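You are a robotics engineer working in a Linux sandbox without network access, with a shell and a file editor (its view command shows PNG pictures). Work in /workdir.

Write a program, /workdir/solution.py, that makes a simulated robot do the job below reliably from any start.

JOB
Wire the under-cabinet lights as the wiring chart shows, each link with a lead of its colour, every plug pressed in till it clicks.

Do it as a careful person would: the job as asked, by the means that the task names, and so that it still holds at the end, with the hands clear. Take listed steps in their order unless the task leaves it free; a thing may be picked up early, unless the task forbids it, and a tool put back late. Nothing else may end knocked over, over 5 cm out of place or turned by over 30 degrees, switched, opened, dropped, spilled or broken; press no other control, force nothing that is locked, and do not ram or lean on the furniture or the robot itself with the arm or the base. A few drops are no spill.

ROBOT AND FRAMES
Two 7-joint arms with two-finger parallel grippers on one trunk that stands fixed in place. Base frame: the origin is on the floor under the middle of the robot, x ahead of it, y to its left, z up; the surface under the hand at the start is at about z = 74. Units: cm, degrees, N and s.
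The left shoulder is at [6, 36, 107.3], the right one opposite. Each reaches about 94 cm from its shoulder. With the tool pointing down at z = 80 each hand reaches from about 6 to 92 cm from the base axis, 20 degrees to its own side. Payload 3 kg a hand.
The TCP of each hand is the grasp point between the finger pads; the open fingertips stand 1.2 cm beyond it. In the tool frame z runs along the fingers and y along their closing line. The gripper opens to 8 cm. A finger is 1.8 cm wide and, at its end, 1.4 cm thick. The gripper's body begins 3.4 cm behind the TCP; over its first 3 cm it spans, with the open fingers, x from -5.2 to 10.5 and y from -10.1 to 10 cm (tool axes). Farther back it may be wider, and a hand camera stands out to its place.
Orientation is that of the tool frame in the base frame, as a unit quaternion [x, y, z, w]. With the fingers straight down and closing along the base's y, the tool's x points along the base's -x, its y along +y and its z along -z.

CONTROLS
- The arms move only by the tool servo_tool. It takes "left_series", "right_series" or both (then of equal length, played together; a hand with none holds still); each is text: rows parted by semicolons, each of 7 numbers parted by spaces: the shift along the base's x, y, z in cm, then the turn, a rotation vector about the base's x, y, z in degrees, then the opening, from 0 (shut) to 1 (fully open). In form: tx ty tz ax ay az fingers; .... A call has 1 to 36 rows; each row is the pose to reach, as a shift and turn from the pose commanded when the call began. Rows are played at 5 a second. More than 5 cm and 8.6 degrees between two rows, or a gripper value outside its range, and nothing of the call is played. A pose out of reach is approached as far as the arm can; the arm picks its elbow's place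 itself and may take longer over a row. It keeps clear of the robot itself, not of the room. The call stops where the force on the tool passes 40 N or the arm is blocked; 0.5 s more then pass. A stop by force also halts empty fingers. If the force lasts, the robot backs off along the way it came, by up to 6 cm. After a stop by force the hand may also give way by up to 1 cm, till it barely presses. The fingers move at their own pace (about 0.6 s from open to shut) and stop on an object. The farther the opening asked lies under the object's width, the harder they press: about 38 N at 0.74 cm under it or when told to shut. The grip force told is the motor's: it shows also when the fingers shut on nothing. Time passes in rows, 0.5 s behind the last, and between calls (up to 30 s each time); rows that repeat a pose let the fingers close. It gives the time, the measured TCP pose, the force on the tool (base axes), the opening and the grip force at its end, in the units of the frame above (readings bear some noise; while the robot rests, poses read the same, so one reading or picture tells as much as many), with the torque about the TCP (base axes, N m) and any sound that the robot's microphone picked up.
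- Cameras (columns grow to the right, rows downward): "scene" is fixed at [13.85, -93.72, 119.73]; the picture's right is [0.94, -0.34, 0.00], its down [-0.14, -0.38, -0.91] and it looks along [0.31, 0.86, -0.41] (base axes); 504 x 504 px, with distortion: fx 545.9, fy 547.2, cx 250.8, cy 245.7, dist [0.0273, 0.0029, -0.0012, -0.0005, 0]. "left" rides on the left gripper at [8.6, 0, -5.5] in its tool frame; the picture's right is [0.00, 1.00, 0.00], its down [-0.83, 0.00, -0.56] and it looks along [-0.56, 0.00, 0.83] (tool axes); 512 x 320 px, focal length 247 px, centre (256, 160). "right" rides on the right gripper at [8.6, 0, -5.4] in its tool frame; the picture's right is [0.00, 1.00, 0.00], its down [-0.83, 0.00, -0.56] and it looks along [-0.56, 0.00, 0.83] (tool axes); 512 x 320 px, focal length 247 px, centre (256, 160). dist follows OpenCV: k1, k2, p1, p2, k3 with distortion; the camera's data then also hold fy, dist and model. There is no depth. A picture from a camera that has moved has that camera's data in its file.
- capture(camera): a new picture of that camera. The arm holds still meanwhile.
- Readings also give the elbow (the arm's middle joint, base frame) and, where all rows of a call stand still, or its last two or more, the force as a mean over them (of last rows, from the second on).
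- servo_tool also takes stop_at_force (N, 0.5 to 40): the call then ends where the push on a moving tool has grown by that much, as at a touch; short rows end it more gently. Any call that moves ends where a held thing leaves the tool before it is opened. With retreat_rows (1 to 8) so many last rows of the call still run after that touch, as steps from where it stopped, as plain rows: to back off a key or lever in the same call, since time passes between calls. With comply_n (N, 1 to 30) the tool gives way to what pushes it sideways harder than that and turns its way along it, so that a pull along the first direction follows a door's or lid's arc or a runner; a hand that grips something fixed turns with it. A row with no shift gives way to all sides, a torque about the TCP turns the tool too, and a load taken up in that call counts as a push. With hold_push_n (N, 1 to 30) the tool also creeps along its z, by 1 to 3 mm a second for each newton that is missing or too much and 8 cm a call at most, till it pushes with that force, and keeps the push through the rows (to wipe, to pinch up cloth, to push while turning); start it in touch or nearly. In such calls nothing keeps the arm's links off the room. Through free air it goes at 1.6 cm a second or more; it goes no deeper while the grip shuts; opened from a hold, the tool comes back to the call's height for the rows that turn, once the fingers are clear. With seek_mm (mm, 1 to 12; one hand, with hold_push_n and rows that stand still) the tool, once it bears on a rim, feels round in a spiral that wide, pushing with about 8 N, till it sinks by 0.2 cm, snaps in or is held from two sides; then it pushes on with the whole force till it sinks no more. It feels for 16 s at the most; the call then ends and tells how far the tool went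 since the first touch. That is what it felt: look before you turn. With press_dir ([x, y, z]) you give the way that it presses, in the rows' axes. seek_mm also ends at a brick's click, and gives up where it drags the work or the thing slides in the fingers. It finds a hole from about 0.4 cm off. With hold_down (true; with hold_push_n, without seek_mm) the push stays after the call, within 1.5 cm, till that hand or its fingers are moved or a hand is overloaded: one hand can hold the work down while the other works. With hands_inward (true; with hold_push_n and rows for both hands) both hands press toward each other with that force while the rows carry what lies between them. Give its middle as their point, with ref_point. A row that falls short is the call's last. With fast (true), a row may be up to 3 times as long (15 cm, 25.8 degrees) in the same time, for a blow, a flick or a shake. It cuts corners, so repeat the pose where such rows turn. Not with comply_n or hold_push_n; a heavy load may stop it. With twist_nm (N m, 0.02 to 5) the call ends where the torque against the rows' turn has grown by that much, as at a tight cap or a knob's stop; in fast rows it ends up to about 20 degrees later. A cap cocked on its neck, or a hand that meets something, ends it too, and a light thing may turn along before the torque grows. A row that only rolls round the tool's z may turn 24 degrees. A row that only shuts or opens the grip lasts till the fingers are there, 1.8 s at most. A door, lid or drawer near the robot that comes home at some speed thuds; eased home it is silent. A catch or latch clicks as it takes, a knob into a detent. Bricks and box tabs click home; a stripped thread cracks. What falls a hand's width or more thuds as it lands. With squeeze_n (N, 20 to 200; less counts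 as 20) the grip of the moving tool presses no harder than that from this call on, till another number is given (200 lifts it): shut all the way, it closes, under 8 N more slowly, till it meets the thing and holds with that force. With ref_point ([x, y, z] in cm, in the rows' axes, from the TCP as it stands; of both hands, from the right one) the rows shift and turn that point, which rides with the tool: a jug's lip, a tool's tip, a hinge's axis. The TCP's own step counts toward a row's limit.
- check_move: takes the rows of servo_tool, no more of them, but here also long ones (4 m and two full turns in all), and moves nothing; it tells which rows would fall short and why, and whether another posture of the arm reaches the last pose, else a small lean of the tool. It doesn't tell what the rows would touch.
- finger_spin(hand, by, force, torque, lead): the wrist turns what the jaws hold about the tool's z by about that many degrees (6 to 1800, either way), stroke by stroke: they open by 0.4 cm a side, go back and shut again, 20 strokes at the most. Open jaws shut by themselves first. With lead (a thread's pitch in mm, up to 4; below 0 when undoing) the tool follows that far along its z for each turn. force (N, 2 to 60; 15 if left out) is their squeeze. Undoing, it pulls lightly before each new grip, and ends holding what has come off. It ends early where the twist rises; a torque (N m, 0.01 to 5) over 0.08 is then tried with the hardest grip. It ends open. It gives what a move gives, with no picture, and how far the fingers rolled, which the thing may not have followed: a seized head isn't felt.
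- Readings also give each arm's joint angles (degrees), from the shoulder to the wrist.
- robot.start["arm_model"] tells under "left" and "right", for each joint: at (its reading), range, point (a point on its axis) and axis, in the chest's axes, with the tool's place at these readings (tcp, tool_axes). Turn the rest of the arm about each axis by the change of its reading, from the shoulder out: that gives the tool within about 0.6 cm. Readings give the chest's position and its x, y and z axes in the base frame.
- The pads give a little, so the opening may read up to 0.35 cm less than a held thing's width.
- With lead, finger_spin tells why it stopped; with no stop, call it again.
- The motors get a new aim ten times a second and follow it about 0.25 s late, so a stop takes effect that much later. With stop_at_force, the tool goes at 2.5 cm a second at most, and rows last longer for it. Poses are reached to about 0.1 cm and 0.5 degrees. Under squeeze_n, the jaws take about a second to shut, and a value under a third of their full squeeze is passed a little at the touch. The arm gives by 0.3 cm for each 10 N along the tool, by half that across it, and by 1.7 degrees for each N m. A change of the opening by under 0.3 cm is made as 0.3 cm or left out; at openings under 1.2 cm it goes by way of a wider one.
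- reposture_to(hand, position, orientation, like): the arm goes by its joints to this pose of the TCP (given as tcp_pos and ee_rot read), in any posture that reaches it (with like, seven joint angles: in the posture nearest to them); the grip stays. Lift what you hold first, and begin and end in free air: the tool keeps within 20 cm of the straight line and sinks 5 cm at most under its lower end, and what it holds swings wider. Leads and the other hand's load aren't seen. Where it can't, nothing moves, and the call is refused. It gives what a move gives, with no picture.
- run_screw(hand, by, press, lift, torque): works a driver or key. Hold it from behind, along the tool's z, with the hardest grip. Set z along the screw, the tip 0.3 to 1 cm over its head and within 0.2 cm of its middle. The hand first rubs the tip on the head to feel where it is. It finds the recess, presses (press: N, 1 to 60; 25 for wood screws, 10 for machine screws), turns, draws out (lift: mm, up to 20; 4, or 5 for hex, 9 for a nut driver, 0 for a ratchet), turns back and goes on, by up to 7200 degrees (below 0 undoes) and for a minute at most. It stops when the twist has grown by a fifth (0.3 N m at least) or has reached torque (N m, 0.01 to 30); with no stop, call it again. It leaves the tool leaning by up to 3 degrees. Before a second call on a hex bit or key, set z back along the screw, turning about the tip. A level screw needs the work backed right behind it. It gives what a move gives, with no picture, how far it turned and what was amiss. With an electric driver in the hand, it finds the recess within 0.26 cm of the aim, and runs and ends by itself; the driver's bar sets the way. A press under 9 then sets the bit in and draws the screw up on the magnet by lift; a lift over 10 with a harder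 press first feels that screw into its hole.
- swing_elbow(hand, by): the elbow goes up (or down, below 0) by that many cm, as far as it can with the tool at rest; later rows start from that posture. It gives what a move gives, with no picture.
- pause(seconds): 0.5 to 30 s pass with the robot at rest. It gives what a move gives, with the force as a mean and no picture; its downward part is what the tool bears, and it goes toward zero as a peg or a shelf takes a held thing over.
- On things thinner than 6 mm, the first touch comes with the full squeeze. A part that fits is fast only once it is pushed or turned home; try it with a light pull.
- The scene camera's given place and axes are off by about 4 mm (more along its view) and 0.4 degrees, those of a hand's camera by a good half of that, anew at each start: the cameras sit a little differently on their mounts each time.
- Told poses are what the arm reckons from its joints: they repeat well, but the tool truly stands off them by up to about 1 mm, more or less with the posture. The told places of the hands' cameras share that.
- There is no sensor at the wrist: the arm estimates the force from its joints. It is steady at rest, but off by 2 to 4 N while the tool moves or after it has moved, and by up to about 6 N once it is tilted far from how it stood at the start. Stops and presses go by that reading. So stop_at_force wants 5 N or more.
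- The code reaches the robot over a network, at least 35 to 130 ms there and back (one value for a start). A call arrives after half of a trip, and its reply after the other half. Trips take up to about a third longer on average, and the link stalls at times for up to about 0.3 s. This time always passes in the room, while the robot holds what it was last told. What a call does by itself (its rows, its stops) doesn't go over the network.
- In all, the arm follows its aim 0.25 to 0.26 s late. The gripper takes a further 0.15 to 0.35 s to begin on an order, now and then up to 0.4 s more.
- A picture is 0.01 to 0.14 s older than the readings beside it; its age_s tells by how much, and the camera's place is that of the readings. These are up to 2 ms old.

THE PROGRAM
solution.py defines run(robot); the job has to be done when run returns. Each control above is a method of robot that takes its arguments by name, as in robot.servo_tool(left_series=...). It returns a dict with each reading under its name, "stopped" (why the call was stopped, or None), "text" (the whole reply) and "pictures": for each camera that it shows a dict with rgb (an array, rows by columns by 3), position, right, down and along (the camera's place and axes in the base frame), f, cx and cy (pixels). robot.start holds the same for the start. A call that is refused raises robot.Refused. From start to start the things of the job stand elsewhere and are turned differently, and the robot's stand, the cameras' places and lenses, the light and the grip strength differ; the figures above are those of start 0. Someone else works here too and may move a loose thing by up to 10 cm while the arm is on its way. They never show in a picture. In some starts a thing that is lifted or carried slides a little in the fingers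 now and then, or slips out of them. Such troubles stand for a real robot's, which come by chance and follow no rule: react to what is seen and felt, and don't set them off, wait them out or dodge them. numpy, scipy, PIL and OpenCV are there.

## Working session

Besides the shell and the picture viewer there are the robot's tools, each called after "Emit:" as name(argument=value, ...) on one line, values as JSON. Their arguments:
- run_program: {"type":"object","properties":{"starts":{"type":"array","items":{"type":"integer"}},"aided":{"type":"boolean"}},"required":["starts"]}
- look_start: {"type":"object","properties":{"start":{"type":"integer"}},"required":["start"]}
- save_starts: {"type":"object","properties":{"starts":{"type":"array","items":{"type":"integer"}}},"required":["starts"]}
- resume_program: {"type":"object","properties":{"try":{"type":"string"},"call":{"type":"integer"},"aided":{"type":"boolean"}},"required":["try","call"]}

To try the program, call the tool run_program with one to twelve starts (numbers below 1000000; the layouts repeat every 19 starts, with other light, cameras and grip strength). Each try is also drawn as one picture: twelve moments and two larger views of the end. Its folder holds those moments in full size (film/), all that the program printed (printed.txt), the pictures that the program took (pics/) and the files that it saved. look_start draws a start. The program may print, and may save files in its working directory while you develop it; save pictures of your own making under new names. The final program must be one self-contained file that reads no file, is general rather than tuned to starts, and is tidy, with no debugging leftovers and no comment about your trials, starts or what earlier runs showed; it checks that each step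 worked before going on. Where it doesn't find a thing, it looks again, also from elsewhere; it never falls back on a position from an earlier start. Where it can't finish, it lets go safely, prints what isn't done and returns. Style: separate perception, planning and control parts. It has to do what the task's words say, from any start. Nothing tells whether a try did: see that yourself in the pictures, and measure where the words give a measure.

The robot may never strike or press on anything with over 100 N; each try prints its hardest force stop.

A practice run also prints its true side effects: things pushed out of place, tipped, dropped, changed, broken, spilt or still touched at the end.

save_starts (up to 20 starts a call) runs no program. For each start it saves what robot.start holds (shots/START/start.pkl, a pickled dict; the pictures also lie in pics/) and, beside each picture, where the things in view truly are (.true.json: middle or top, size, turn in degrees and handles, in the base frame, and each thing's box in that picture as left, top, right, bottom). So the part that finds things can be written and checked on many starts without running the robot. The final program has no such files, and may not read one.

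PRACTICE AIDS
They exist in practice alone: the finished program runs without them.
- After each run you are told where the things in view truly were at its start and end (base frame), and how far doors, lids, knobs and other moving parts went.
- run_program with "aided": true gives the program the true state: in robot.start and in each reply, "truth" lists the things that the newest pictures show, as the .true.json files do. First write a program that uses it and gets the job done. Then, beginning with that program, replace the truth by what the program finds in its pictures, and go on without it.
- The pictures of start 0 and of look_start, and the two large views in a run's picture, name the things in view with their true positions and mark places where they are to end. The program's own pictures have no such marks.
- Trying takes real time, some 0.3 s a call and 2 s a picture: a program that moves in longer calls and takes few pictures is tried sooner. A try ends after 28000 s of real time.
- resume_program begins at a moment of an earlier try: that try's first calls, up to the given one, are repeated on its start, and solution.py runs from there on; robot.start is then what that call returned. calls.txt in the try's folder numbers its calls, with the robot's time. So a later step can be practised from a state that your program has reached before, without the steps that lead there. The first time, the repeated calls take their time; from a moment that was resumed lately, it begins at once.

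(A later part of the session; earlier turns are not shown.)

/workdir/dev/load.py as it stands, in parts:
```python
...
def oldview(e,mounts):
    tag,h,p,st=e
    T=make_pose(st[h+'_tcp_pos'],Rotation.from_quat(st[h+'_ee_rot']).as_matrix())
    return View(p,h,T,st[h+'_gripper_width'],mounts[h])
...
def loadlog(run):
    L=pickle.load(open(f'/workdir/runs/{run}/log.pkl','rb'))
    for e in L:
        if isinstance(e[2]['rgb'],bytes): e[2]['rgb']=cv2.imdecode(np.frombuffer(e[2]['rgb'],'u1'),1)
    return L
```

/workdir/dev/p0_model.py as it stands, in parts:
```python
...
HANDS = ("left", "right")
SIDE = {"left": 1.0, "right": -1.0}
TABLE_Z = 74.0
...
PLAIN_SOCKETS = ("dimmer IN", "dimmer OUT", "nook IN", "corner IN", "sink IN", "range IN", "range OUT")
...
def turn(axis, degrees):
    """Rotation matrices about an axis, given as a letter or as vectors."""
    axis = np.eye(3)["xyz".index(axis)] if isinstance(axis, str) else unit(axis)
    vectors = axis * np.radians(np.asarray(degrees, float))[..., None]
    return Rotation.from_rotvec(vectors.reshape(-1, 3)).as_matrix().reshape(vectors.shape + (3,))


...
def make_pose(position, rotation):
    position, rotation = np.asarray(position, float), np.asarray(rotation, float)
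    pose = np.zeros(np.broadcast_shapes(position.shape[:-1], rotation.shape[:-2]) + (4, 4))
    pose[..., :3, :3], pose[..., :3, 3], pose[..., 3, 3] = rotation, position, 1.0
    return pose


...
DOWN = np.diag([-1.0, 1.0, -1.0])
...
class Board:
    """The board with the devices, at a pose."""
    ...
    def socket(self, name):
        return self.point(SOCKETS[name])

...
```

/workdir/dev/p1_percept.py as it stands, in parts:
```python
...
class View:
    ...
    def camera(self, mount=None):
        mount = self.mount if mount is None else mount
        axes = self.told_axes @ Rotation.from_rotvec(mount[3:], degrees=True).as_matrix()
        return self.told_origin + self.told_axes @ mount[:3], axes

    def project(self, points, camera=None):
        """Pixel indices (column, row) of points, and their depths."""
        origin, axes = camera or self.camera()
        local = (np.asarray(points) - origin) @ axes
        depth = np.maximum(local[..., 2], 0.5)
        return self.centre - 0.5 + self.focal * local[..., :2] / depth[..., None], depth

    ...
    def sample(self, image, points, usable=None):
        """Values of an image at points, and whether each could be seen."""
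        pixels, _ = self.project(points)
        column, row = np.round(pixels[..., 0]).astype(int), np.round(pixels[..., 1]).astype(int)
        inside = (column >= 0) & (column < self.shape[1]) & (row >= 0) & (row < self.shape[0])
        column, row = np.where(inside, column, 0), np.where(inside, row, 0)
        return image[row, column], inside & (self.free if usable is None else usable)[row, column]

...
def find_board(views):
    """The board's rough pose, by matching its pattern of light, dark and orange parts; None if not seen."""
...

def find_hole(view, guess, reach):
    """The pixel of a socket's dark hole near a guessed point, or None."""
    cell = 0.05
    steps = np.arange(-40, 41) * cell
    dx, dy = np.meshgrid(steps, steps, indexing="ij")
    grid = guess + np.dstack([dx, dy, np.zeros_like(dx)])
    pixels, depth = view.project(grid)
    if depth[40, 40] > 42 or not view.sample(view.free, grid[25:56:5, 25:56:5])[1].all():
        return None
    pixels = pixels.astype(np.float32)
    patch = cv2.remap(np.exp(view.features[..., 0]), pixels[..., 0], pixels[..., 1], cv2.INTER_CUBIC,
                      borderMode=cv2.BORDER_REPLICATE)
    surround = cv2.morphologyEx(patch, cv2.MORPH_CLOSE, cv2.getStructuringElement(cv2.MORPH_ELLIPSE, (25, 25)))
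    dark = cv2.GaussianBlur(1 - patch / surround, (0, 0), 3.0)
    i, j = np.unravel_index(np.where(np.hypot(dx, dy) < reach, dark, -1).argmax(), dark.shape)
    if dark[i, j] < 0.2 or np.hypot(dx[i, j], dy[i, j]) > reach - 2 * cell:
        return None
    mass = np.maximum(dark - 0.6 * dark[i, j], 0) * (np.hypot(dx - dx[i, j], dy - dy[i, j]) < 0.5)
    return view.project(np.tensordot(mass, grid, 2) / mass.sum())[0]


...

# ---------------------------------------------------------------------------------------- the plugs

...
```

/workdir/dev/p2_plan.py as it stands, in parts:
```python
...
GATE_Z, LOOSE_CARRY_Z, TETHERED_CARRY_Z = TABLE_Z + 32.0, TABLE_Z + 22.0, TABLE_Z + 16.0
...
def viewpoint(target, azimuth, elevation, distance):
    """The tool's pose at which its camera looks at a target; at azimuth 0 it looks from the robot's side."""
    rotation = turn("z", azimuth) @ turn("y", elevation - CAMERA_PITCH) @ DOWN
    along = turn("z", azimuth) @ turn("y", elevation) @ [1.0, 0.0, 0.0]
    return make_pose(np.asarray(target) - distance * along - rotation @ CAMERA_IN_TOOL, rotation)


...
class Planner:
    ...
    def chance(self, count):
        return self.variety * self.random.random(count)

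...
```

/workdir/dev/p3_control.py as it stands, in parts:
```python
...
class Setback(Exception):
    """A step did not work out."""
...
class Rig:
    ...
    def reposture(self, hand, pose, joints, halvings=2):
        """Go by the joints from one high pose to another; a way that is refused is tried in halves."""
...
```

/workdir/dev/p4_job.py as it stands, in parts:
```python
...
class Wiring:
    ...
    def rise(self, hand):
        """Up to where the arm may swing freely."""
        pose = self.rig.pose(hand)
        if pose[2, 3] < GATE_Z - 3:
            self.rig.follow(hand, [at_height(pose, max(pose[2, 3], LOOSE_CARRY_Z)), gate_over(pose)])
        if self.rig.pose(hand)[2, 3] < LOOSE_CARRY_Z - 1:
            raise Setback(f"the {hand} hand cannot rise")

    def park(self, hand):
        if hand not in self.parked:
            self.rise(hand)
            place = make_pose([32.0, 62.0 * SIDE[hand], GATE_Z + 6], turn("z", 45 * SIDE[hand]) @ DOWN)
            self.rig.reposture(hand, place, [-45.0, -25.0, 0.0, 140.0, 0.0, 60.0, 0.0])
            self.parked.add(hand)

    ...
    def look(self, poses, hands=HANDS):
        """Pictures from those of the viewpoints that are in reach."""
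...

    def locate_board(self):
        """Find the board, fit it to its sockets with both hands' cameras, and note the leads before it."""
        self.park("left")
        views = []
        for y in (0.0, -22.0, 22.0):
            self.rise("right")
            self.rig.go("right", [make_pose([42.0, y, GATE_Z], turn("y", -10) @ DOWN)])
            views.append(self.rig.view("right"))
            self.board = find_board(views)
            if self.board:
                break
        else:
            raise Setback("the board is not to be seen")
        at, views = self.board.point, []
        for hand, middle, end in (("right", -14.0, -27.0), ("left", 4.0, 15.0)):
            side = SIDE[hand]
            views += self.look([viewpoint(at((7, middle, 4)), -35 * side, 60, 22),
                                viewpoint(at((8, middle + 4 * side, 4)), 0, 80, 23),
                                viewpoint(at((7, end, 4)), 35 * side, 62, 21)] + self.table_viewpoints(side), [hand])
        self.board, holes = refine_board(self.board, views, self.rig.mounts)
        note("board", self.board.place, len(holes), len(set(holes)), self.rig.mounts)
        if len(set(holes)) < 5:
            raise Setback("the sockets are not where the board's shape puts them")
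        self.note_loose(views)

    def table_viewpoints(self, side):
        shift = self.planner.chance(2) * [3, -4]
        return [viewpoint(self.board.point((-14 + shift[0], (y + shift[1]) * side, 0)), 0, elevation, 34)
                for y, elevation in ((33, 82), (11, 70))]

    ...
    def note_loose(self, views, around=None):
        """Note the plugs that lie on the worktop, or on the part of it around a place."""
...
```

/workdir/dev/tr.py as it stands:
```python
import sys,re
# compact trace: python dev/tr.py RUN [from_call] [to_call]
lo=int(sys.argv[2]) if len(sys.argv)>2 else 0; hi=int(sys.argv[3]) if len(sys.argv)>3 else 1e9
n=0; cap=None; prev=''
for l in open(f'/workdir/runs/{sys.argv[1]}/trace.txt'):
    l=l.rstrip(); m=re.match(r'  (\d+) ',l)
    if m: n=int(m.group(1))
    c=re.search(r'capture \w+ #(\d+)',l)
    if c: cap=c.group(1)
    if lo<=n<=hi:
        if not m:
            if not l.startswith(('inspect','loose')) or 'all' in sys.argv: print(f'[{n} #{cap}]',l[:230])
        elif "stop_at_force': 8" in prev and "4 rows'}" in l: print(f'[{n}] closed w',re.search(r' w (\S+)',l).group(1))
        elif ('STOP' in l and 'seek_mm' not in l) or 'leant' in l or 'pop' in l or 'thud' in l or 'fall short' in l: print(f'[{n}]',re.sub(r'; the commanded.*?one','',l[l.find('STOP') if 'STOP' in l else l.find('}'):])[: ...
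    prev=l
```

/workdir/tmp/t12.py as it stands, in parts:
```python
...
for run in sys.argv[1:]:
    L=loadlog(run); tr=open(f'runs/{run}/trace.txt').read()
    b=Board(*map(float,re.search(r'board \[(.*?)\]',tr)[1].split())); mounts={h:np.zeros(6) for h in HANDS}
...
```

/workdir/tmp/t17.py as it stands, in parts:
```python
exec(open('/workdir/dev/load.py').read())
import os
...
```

View /workdir/tmp/v.png

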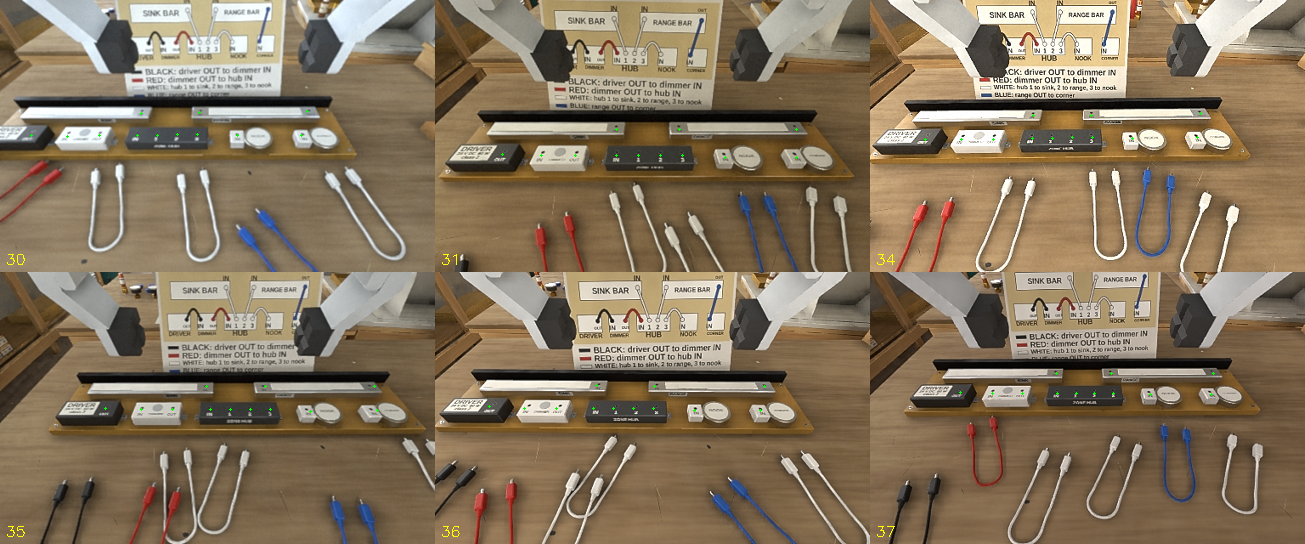

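```bash
cd /workdir && python - <<'E'
p='dev/p1_percept.py'; s=open(p).read()
old=s[s.index('def find_hole('):s.index('# ---------------------------------------------------------------------------------------- the plugs')]
new='''HOLE_CELL = 0.05
HOLE_GRID = np.dstack([*np.mgrid[-70:71, -70:71] * HOLE_CELL, np.zeros((141, 141))])


def hole_map(view, guess):
    """How much each point of a level grid around a guessed socket looks like its dark hole; None if not in view."""
    pixels, depth = view.project(guess + HOLE_GRID)
    if depth[70, 70] > 42 or not view.sample(view.free, guess + HOLE_GRID[55:86:5, 55:86:5])[1].all():
        return None
    pixels = pixels.astype(np.float32)
    patch = cv2.remap(np.exp(view.features[..., 0]), pixels[..., 0], pixels[..., 1], cv2.INTER_CUBIC,
                      borderMode=cv2.BORDER_REPLICATE)
    surround = cv2.morphologyEx(patch, cv2.MORPH_CLOSE, cv2.getStructuringElement(cv2.MORPH_ELLIPSE, (25, 25)))
    return cv2.GaussianBlur(1 - patch / surround, (0, 0), 3.0)


def find_hole(view, guess, reach):
    """The pixel of a socket's hole near a guessed point, or None."""
    dark, distance = hole_map(view, guess), np.linalg.norm(HOLE_GRID, axis=2)
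    if dark is None:
        return None
    peak = np.unravel_index(np.where(distance < reach, dark, -1).argmax(), dark.shape)
    if dark[peak] < 0.2 or distance[peak] > reach - 2 * HOLE_CELL:
        return None
    mass = np.maximum(dark - 0.6 * dark[peak], 0) * (np.linalg.norm(HOLE_GRID - HOLE_GRID[peak], axis=2) < 0.5)
    return view.project(guess + np.tensordot(mass, HOLE_GRID, 2) / mass.sum())[0]


def align_board(board, views):
    """The pose near a rough one at which all sockets together best meet dark holes; print beside them does not."""
    maps = {name: [hole_map(view, board.socket(name)) for view in views] for name in PLAIN_SOCKETS}
    maps = {name: cv2.GaussianBlur(np.mean([dark for dark in darks if dark is not None] or [HOLE_GRID[..., 2]], axis=0),
                                   (0, 0), 2.0) for name, darks in maps.items()}
    best = (-1.0, board)
    for yaw in np.arange(-3.5, 3.6, 0.25):
        turned = Board(*board.place + [0, 0, 0, yaw])
        match = sum(ndimage.shift(dark, (board.socket(name) - turned.socket(name))[:2] / HOLE_CELL, order=0)
                    for name, dark in maps.items())
        peak = np.unravel_index(match.argmax(), match.shape)
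        best = max(best, (match[peak], Board(*turned.place + np.r_[HOLE_GRID[peak], 0])), key=lambda item: item[0])
    return best[1]


def refine_board(board, views, mounts):
    """Fit the board's pose and the cameras' mounts to the holes seen. None, where they do not bear the fit out."""
    spread = np.array([5, 5, 0.12, 5] + 2 * [0.15, 0.15, 0.15, 0.2, 0.2, 0.2])
    prior = np.r_[board.place[:2], TABLE_Z, board.place[3], np.zeros(12)]
    for mount in mounts.values():
        mount[:] = 0.0
    board = align_board(board, views)
    for reach in (0.8, 0.6):
        holes = [(view, name, find_hole(view, board.socket(name), reach)) for view in views for name in PLAIN_SOCKETS]
        holes = [hole for hole in holes if hole[2] is not None]
        if len(holes) < 8:
            return None

        def misfit(values):
            trial, mount = Board(*values[:4]), dict(zip(HANDS, values[4:].reshape(2, 6)))
            return np.array([view.project(trial.socket(name), view.camera(mount[view.hand]))[0] - pixel
                             for view, name, pixel in holes]) / 0.8

        fit = least_squares(lambda values: np.r_[misfit(values).ravel(), (values - prior) / spread],
                            np.r_[board.place, mounts["left"], mounts["right"]], loss="soft_l1", x_scale=spread)
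        board = Board(*fit.x[:4])
        mounts["left"][:], mounts["right"][:] = fit.x[4:].reshape(2, 6)
    agreeing = [name for (_, name, _), error in zip(holes, misfit(fit.x)) if np.linalg.norm(error) < 2.5]
    in_view = sum(hole_map(view, board.socket(name)) is not None for view in views for name in PLAIN_SOCKETS)
    note("board", board.place, len(agreeing), in_view, mounts)
    return board if len(set(agreeing)) >= 6 and len(agreeing) > 0.7 * in_view else None


'''
s=s.replace(old,new); open(p,'w').write(s)
p='dev/p4_job.py'; s=open(p).read()
old=s[s.index('    def locate_board(self):'):s.index('    def table_viewpoints')]
s=s.replace(old,'''    def locate_board(self):
        """Find the board, fit it to its sockets with both hands' cameras, and note the leads before it."""
        overviews = []
        for attempt, y in enumerate((0.0, -20.0, 20.0, -8.0, 8.0)):
            self.park("left")
            self.rise("right")
            self.parked.discard("right")
            self.rig.reposture("right", make_pose([42.0, y, GATE_Z], turn("y", -10) @ DOWN), [35, 10, 0, 125, 0, 60, 35])
            overviews.append(self.rig.view("right"))
            self.board = find_board(overviews)
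            if self.board:
                self.planner.variety = 0.5 * attempt
                views = [view for hand in HANDS[::-1] for view in
                         self.look(self.socket_viewpoints(SIDE[hand]) + self.table_viewpoints(SIDE[hand]), [hand])]
                self.board = refine_board(self.board, views, self.rig.mounts)
            if self.board:
                return self.note_loose(views)
        raise Setback("the board and its sockets are not to be seen")

    def socket_viewpoints(self, side):
        middle, end = (4.0, 15.0) if side > 0 else (-14.0, -27.0)
        at, nearer = self.board.point, self.planner.chance(1)[0]
        return [viewpoint(at((7, middle, 4)), -35 * side, 60 + 5 * nearer, 22 - nearer),
                viewpoint(at((8, middle + 4 * side, 4)), 0, 80, 23 - nearer),
                viewpoint(at((7, end, 4)), 35 * side, 62 + 5 * nearer, 21 - nearer)]

''')
open(p,'w').write(s)
E
cat > tmp/t18.py <<'E'
exec(open('/workdir/dev/load.py').read())
import os
def note(*a): print('   ',a[1],a[2],a[3],a[4]['left'],a[4]['right'],end='')
for run in sys.argv[1:]:
    f=f'tmp/first{run.split("start")[1]}.pkl'
    if not os.path.exists(f): pickle.dump(loadlog(run)[:14],open(f,'wb'))
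    L=pickle.load(open(f,'rb')); mounts={h:np.zeros(6) for h in HANDS}
    tr=open(f'runs/{run}/trace.txt').read(); n=int(re.findall(r'#(\d+)',tr[:tr.index('board [')])[-1])
    V=[oldview(e,mounts) for e in L[:n+1]]; b=find_board(V[:1]); t=time.time()
    print(run[-2:],end=''); b2=refine_board(b,V[1:],mounts)
    ok=[np.abs(align_board(Board(*b.place+d),V[1:]).place-b2.place).max() for d in ([-1.2,1,0,1],[2.5,-1,0,-1.5])]
    print(' ',bool(b2),np.round(ok,1))
E
python tmp/t18.py 011_start3{0,1,2,3,4,5,6} > tmp/a.txt 2>&1 & python tmp/t18.py 011_start37 010_start{19,20,22,23,25,29} > tmp/b.txt 2>&1; wait; cat tmp/a.txt tmp/b.txt; head -4 runs/011_start30/trace.txt | cut -c1-250
```

```text
30    [60.02 10.99 74.15 -0.01] 26 28 [-0.18 -0.08  0.06 -0.16  0.02 -0.16] [ 0.09 -0.09  0.01 -0.02  0.13 -0.06]  True [0.2 0.2]
31    [55.    0.86 74.05 -0.12] 26 27 [ 0.01 -0.31  0.36  0.26  0.14  0.01] [-0.02  0.12 -0.07 -0.02  0.1   0.08]  True [0.1 0.1]
32    [55.1   0.89 74.16 -0.15] 26 27 [ 0.   -0.04  0.05 -0.09  0.1   0.05] [ 0.17  0.01  0.2  -0.04  0.17 -0.11]  True [0.2 0.2]
33    [50.01 -9.04 73.98 -0.02] 26 28 [-0.04 -0.01 -0.03 -0.16 -0.12  0.28] [ 0.23 -0.2  -0.12 -0.04  0.12  0.2 ]  True [0. 0.]
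34    [59.96  6.   74.12 -0.08] 26 28 [-0.09 -0.06  0.82  0.02  0.03 -0.03] [ 0.04  0.   -0.08 -0.16  0.06  0.37]  True [0.1 0.1]
35    [59.9  -4.04 74.04 -0.06] 27 28 [-0.1  -0.22 -0.22 -0.07  0.07 -0.01] [ 0.08  0.02 -0.61 -0.39  0.08 -0.02]  True [0.1 0.1]
36    [60.06  5.96 74.05 -0.11] 27 27 [-0.05  0.11  0.23 -0.13 -0.03 -0.06] [ 0.04 -0.11 -0.28 -0.14  0.06 -0.18]  True [0.1 0.1]
37    [65.04  0.98 74.11 -0.05] 21 21 [-0.1  -0.09  0.18  0.11  0.   -0.03] [ 0.19 -0.04  0.16 -0.11  0.07  0.21]  True [0.1 0.1]
19    [50.06 -9.09 74.1  -0.1 ] 26 27 [ 0.04 -0.08  0.    0.21  0.05  0.  ] [-0.01 -0.03  0.04  0.    0.09 -0.13]  True [0.1 0.1]
20    [55.02  6.06 74.08 -0.03] 27 28 [-0.    0.03  0.47 -0.05 -0.02 -0.01] [ 0.08 -0.07 -0.26 -0.14  0.23 -0.25]  True [0.1 0.1]
22    [65.17  1.01 74.05  0.01] 20 22 [ 0.08  0.08  0.14 -0.04  0.01  0.23] [-0.    0.13  0.04 -0.05  0.07 -0.08]  True [0. 0.]
23    [65.13 -4.07 74.07  0.  ] 22 23 [-0.04 -0.07 -0.12 -0.09  0.03  0.13] [ 0.04 -0.3   0.21  0.04  0.23 -0.03]  True [0.1 0.1]
25    [49.98 11.03 74.09 -0.01] 27 28 [-0.05 -0.06  0.26  0.14 -0.02  0.27] [ 0.16 -0.1  -0.24 -0.02  0.05  0.1 ]  True [0.1 0.1]
29    [65.08  0.97 74.18 -0.06] 20 21 [-0.1  -0.06  0.08  0.13 -0.05  0.14] [-0.05 -0.02  0.3   0.02 -0.   -0.06]  True [0.2 0.2]
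  1 servo_tool {'left_series': '3 rows'} t=1/1 [51.15, 46.2, 105.98] w 8.0 F [0.5, 1.5, 0.8] q [-14, -14, 1, 136, 0, 58, -13] 
  2 reposture_to {'hand': 'left', 'position': [32.0, 62.0, 112.0], 'orientation': [-0.4, 0.9, 0.0, 0.0], 'like': [-45.0, -25.0, 0.0, 140.0, 0.0, 60.0, 0.0]} t=3/2 [31.92, 62.04, 112.02] w 8.0 F [0.6, 0.8, 1.3] q [-46, -34, 1, 144, 1, 70, -1] 
  3 servo_tool {'right_series': '2 rows'} t=4/3 [41.97, -0.02, 105.98] w 8.0 F [-0.7, 1.3, -0.1] q [31, -9, 15, 133, -6, 50, 50] 
  4 capture right #0
```

```bash
cd /workdir && python dev/tr.py 011_start32 95 330 | grep -v "truth\|hover" | cut -c1-150 | head -70
```

```text
[104 #24] free [([-1.9, -3.9, 1.7], [-0.58, 0.5, -0.64], 46, 0.99), ([-2.9, -2.5, 10.3], [-0.3, 0.24, -0.93], 27, 0.56), ([-0.4, 4.8, 9.3], [0.18, 0.0
[108 #24] transfer right 2.84 slant 34 offset 0.93 droll 105 grasp z [-0.07  0.41 -0.91] end z [ 0.55 -0.1  -0.83] 23
[113] closed w 1.22
[116 #26] seek 0.0 [ 0.    0.09 -2.29] radial 0.01 w 1.22 True
[119 #26] ===== ('white', 'hub 3', 'nook IN') 0
[122 #26] transfer left 1.86 slant -58 offset -0.93 droll 180 grasp z [ 0.53 -0.02 -0.85] end z [ 0.73  0.42 -0.53] 46
[127] closed w 1.22
[131 #28] seek 0.0 [-0.03  0.02 -2.7 ] radial -0.03 w 1.22 False
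[133 #28] seek 0.7 [ 1.31  0.7  -1.95] radial 1.47 w 1.22 False
[135 #28] seek -0.7 [-0.08 -0.58 -1.96] radial -0.37 w 1.22 False
[139] closed w 2.23
[141 #28] SETBACK the plug does not go home
[142 #29] ===== ('white', 'hub 3', 'nook IN') 1
[175 #39] free [([-11.5, -23.3, 0.6], [0.67, 0.74, 0.02], 9, 0.87), ([-15.7, -24.2, 0.9], [0.96, -0.28, 0.04], -26, 0.85), ([-16.0, -25.0, 4.4], [0.72
[186 #43] free [([-11.5, -23.5, 0.6], [0.67, 0.74, 0.02], 0, 0.92), ([-15.6, -24.3, 0.8], [0.96, -0.28, 0.02], -17, 0.86)]
[189] } left hand would fall short: row 9, 10 (row 9: joint 5, 7 at its end (1 is at the shoulder); short by 0.2 cm and 10.0 degrees; another posture 
[191] } left hand would fall short: row 1 (row 1: the arm would meet the other arm; short by 11.1 cm and 0.0 degrees; another posture of the arm reach
[193] } left hand would fall short: row 10, 11, 12 (row 10: joint 7 at its end (1 is at the shoulder); short by 0.8 cm and 73.0 degrees; another postu
[196 #43] transfer right 6.31 slant -65 offset -0.93 droll 0 grasp z [ 0.3   0.33 -0.9 ] end z [ 0.89 -0.16 -0.42] 15
[201] closed w 1.22
[205 #45] seek 0.0 [-0.17  0.03 -2.88] radial -0.17 w 1.22 True
[208 #45] ===== ('white', 'hub 3', 'nook IN') 0
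[218 #49] free [([-0.9, -11.2, 0.9], [-0.09, 0.97, -0.2], -6, 0.99), ([3.7, -17.0, 12.6], [-0.09, -1.0, 0.03], 15, 0.51)]
[221] } right hand would fall short: row 10, 11 (row 10: joint 5, 6 at its end (1 is at the shoulder); short by 0.3 cm and 27.0 degrees; another postu
[224 #49] transfer left 1.44 slant -60 offset -0.93 droll 15 grasp z [ 0.86  0.08 -0.5 ] end z [ 0.5  -0.   -0.87] 57
[225 #49] LAY OUT
[228] closed w 1.22
[229] } t=555/874 [41.59, -0.17, 95.93] w 1.22 F [-2.2, 0.7, -2.0] q [-36, -31, 90, 149, 6, 12, 24]  heard: pop
[231] STOP stopped in row 4 (left hand): the force on the tool changed by as much as was asked; the commanded pose now lies on the row's line, as far 
[232] closed w 2.21
[234 #49] ===== ('white', 'hub 3', 'nook IN') 1
[267 #59] free [([-10.3, 0.7, 1.2], [0.93, 0.18, -0.3], 13, 0.84), ([-13.0, 1.1, 5.1], [0.04, -0.65, -0.76], -38, 0.73), ([3.5, 1.7, 6.0], [0.3, -0.02
[278 #63] free [([-11.3, 2.6, 0.9], [-0.24, -0.97, -0.04], -13, 0.83), ([-10.3, 0.6, 1.2], [0.93, 0.24, -0.27], 16, 0.81)]
[281 #63] transfer left 2.01 slant -110 offset -0.93 droll 15 grasp z [ 0.12  0.36 -0.93] end z [-0.34  0.   -0.94] 102
[283 #64] LAY OUT
[286] closed w 1.21
[289] STOP stopped in row 4 (left hand): the force on the tool changed by as much as was asked; the commanded pose now lies on the row's line, as far 
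[290] closed w 2.21
[292 #64] ===== ('white', 'hub 3', 'nook IN') 2
[325 #74] free [([-10.0, -0.2, 1.0], [0.98, -0.01, -0.21], 5, 0.98), ([-14.9, -0.8, 0.9], [-0.82, 0.57, 0.02], 24, 0.88), ([-13.0, -1.9, 6.5], [0.37, 
```

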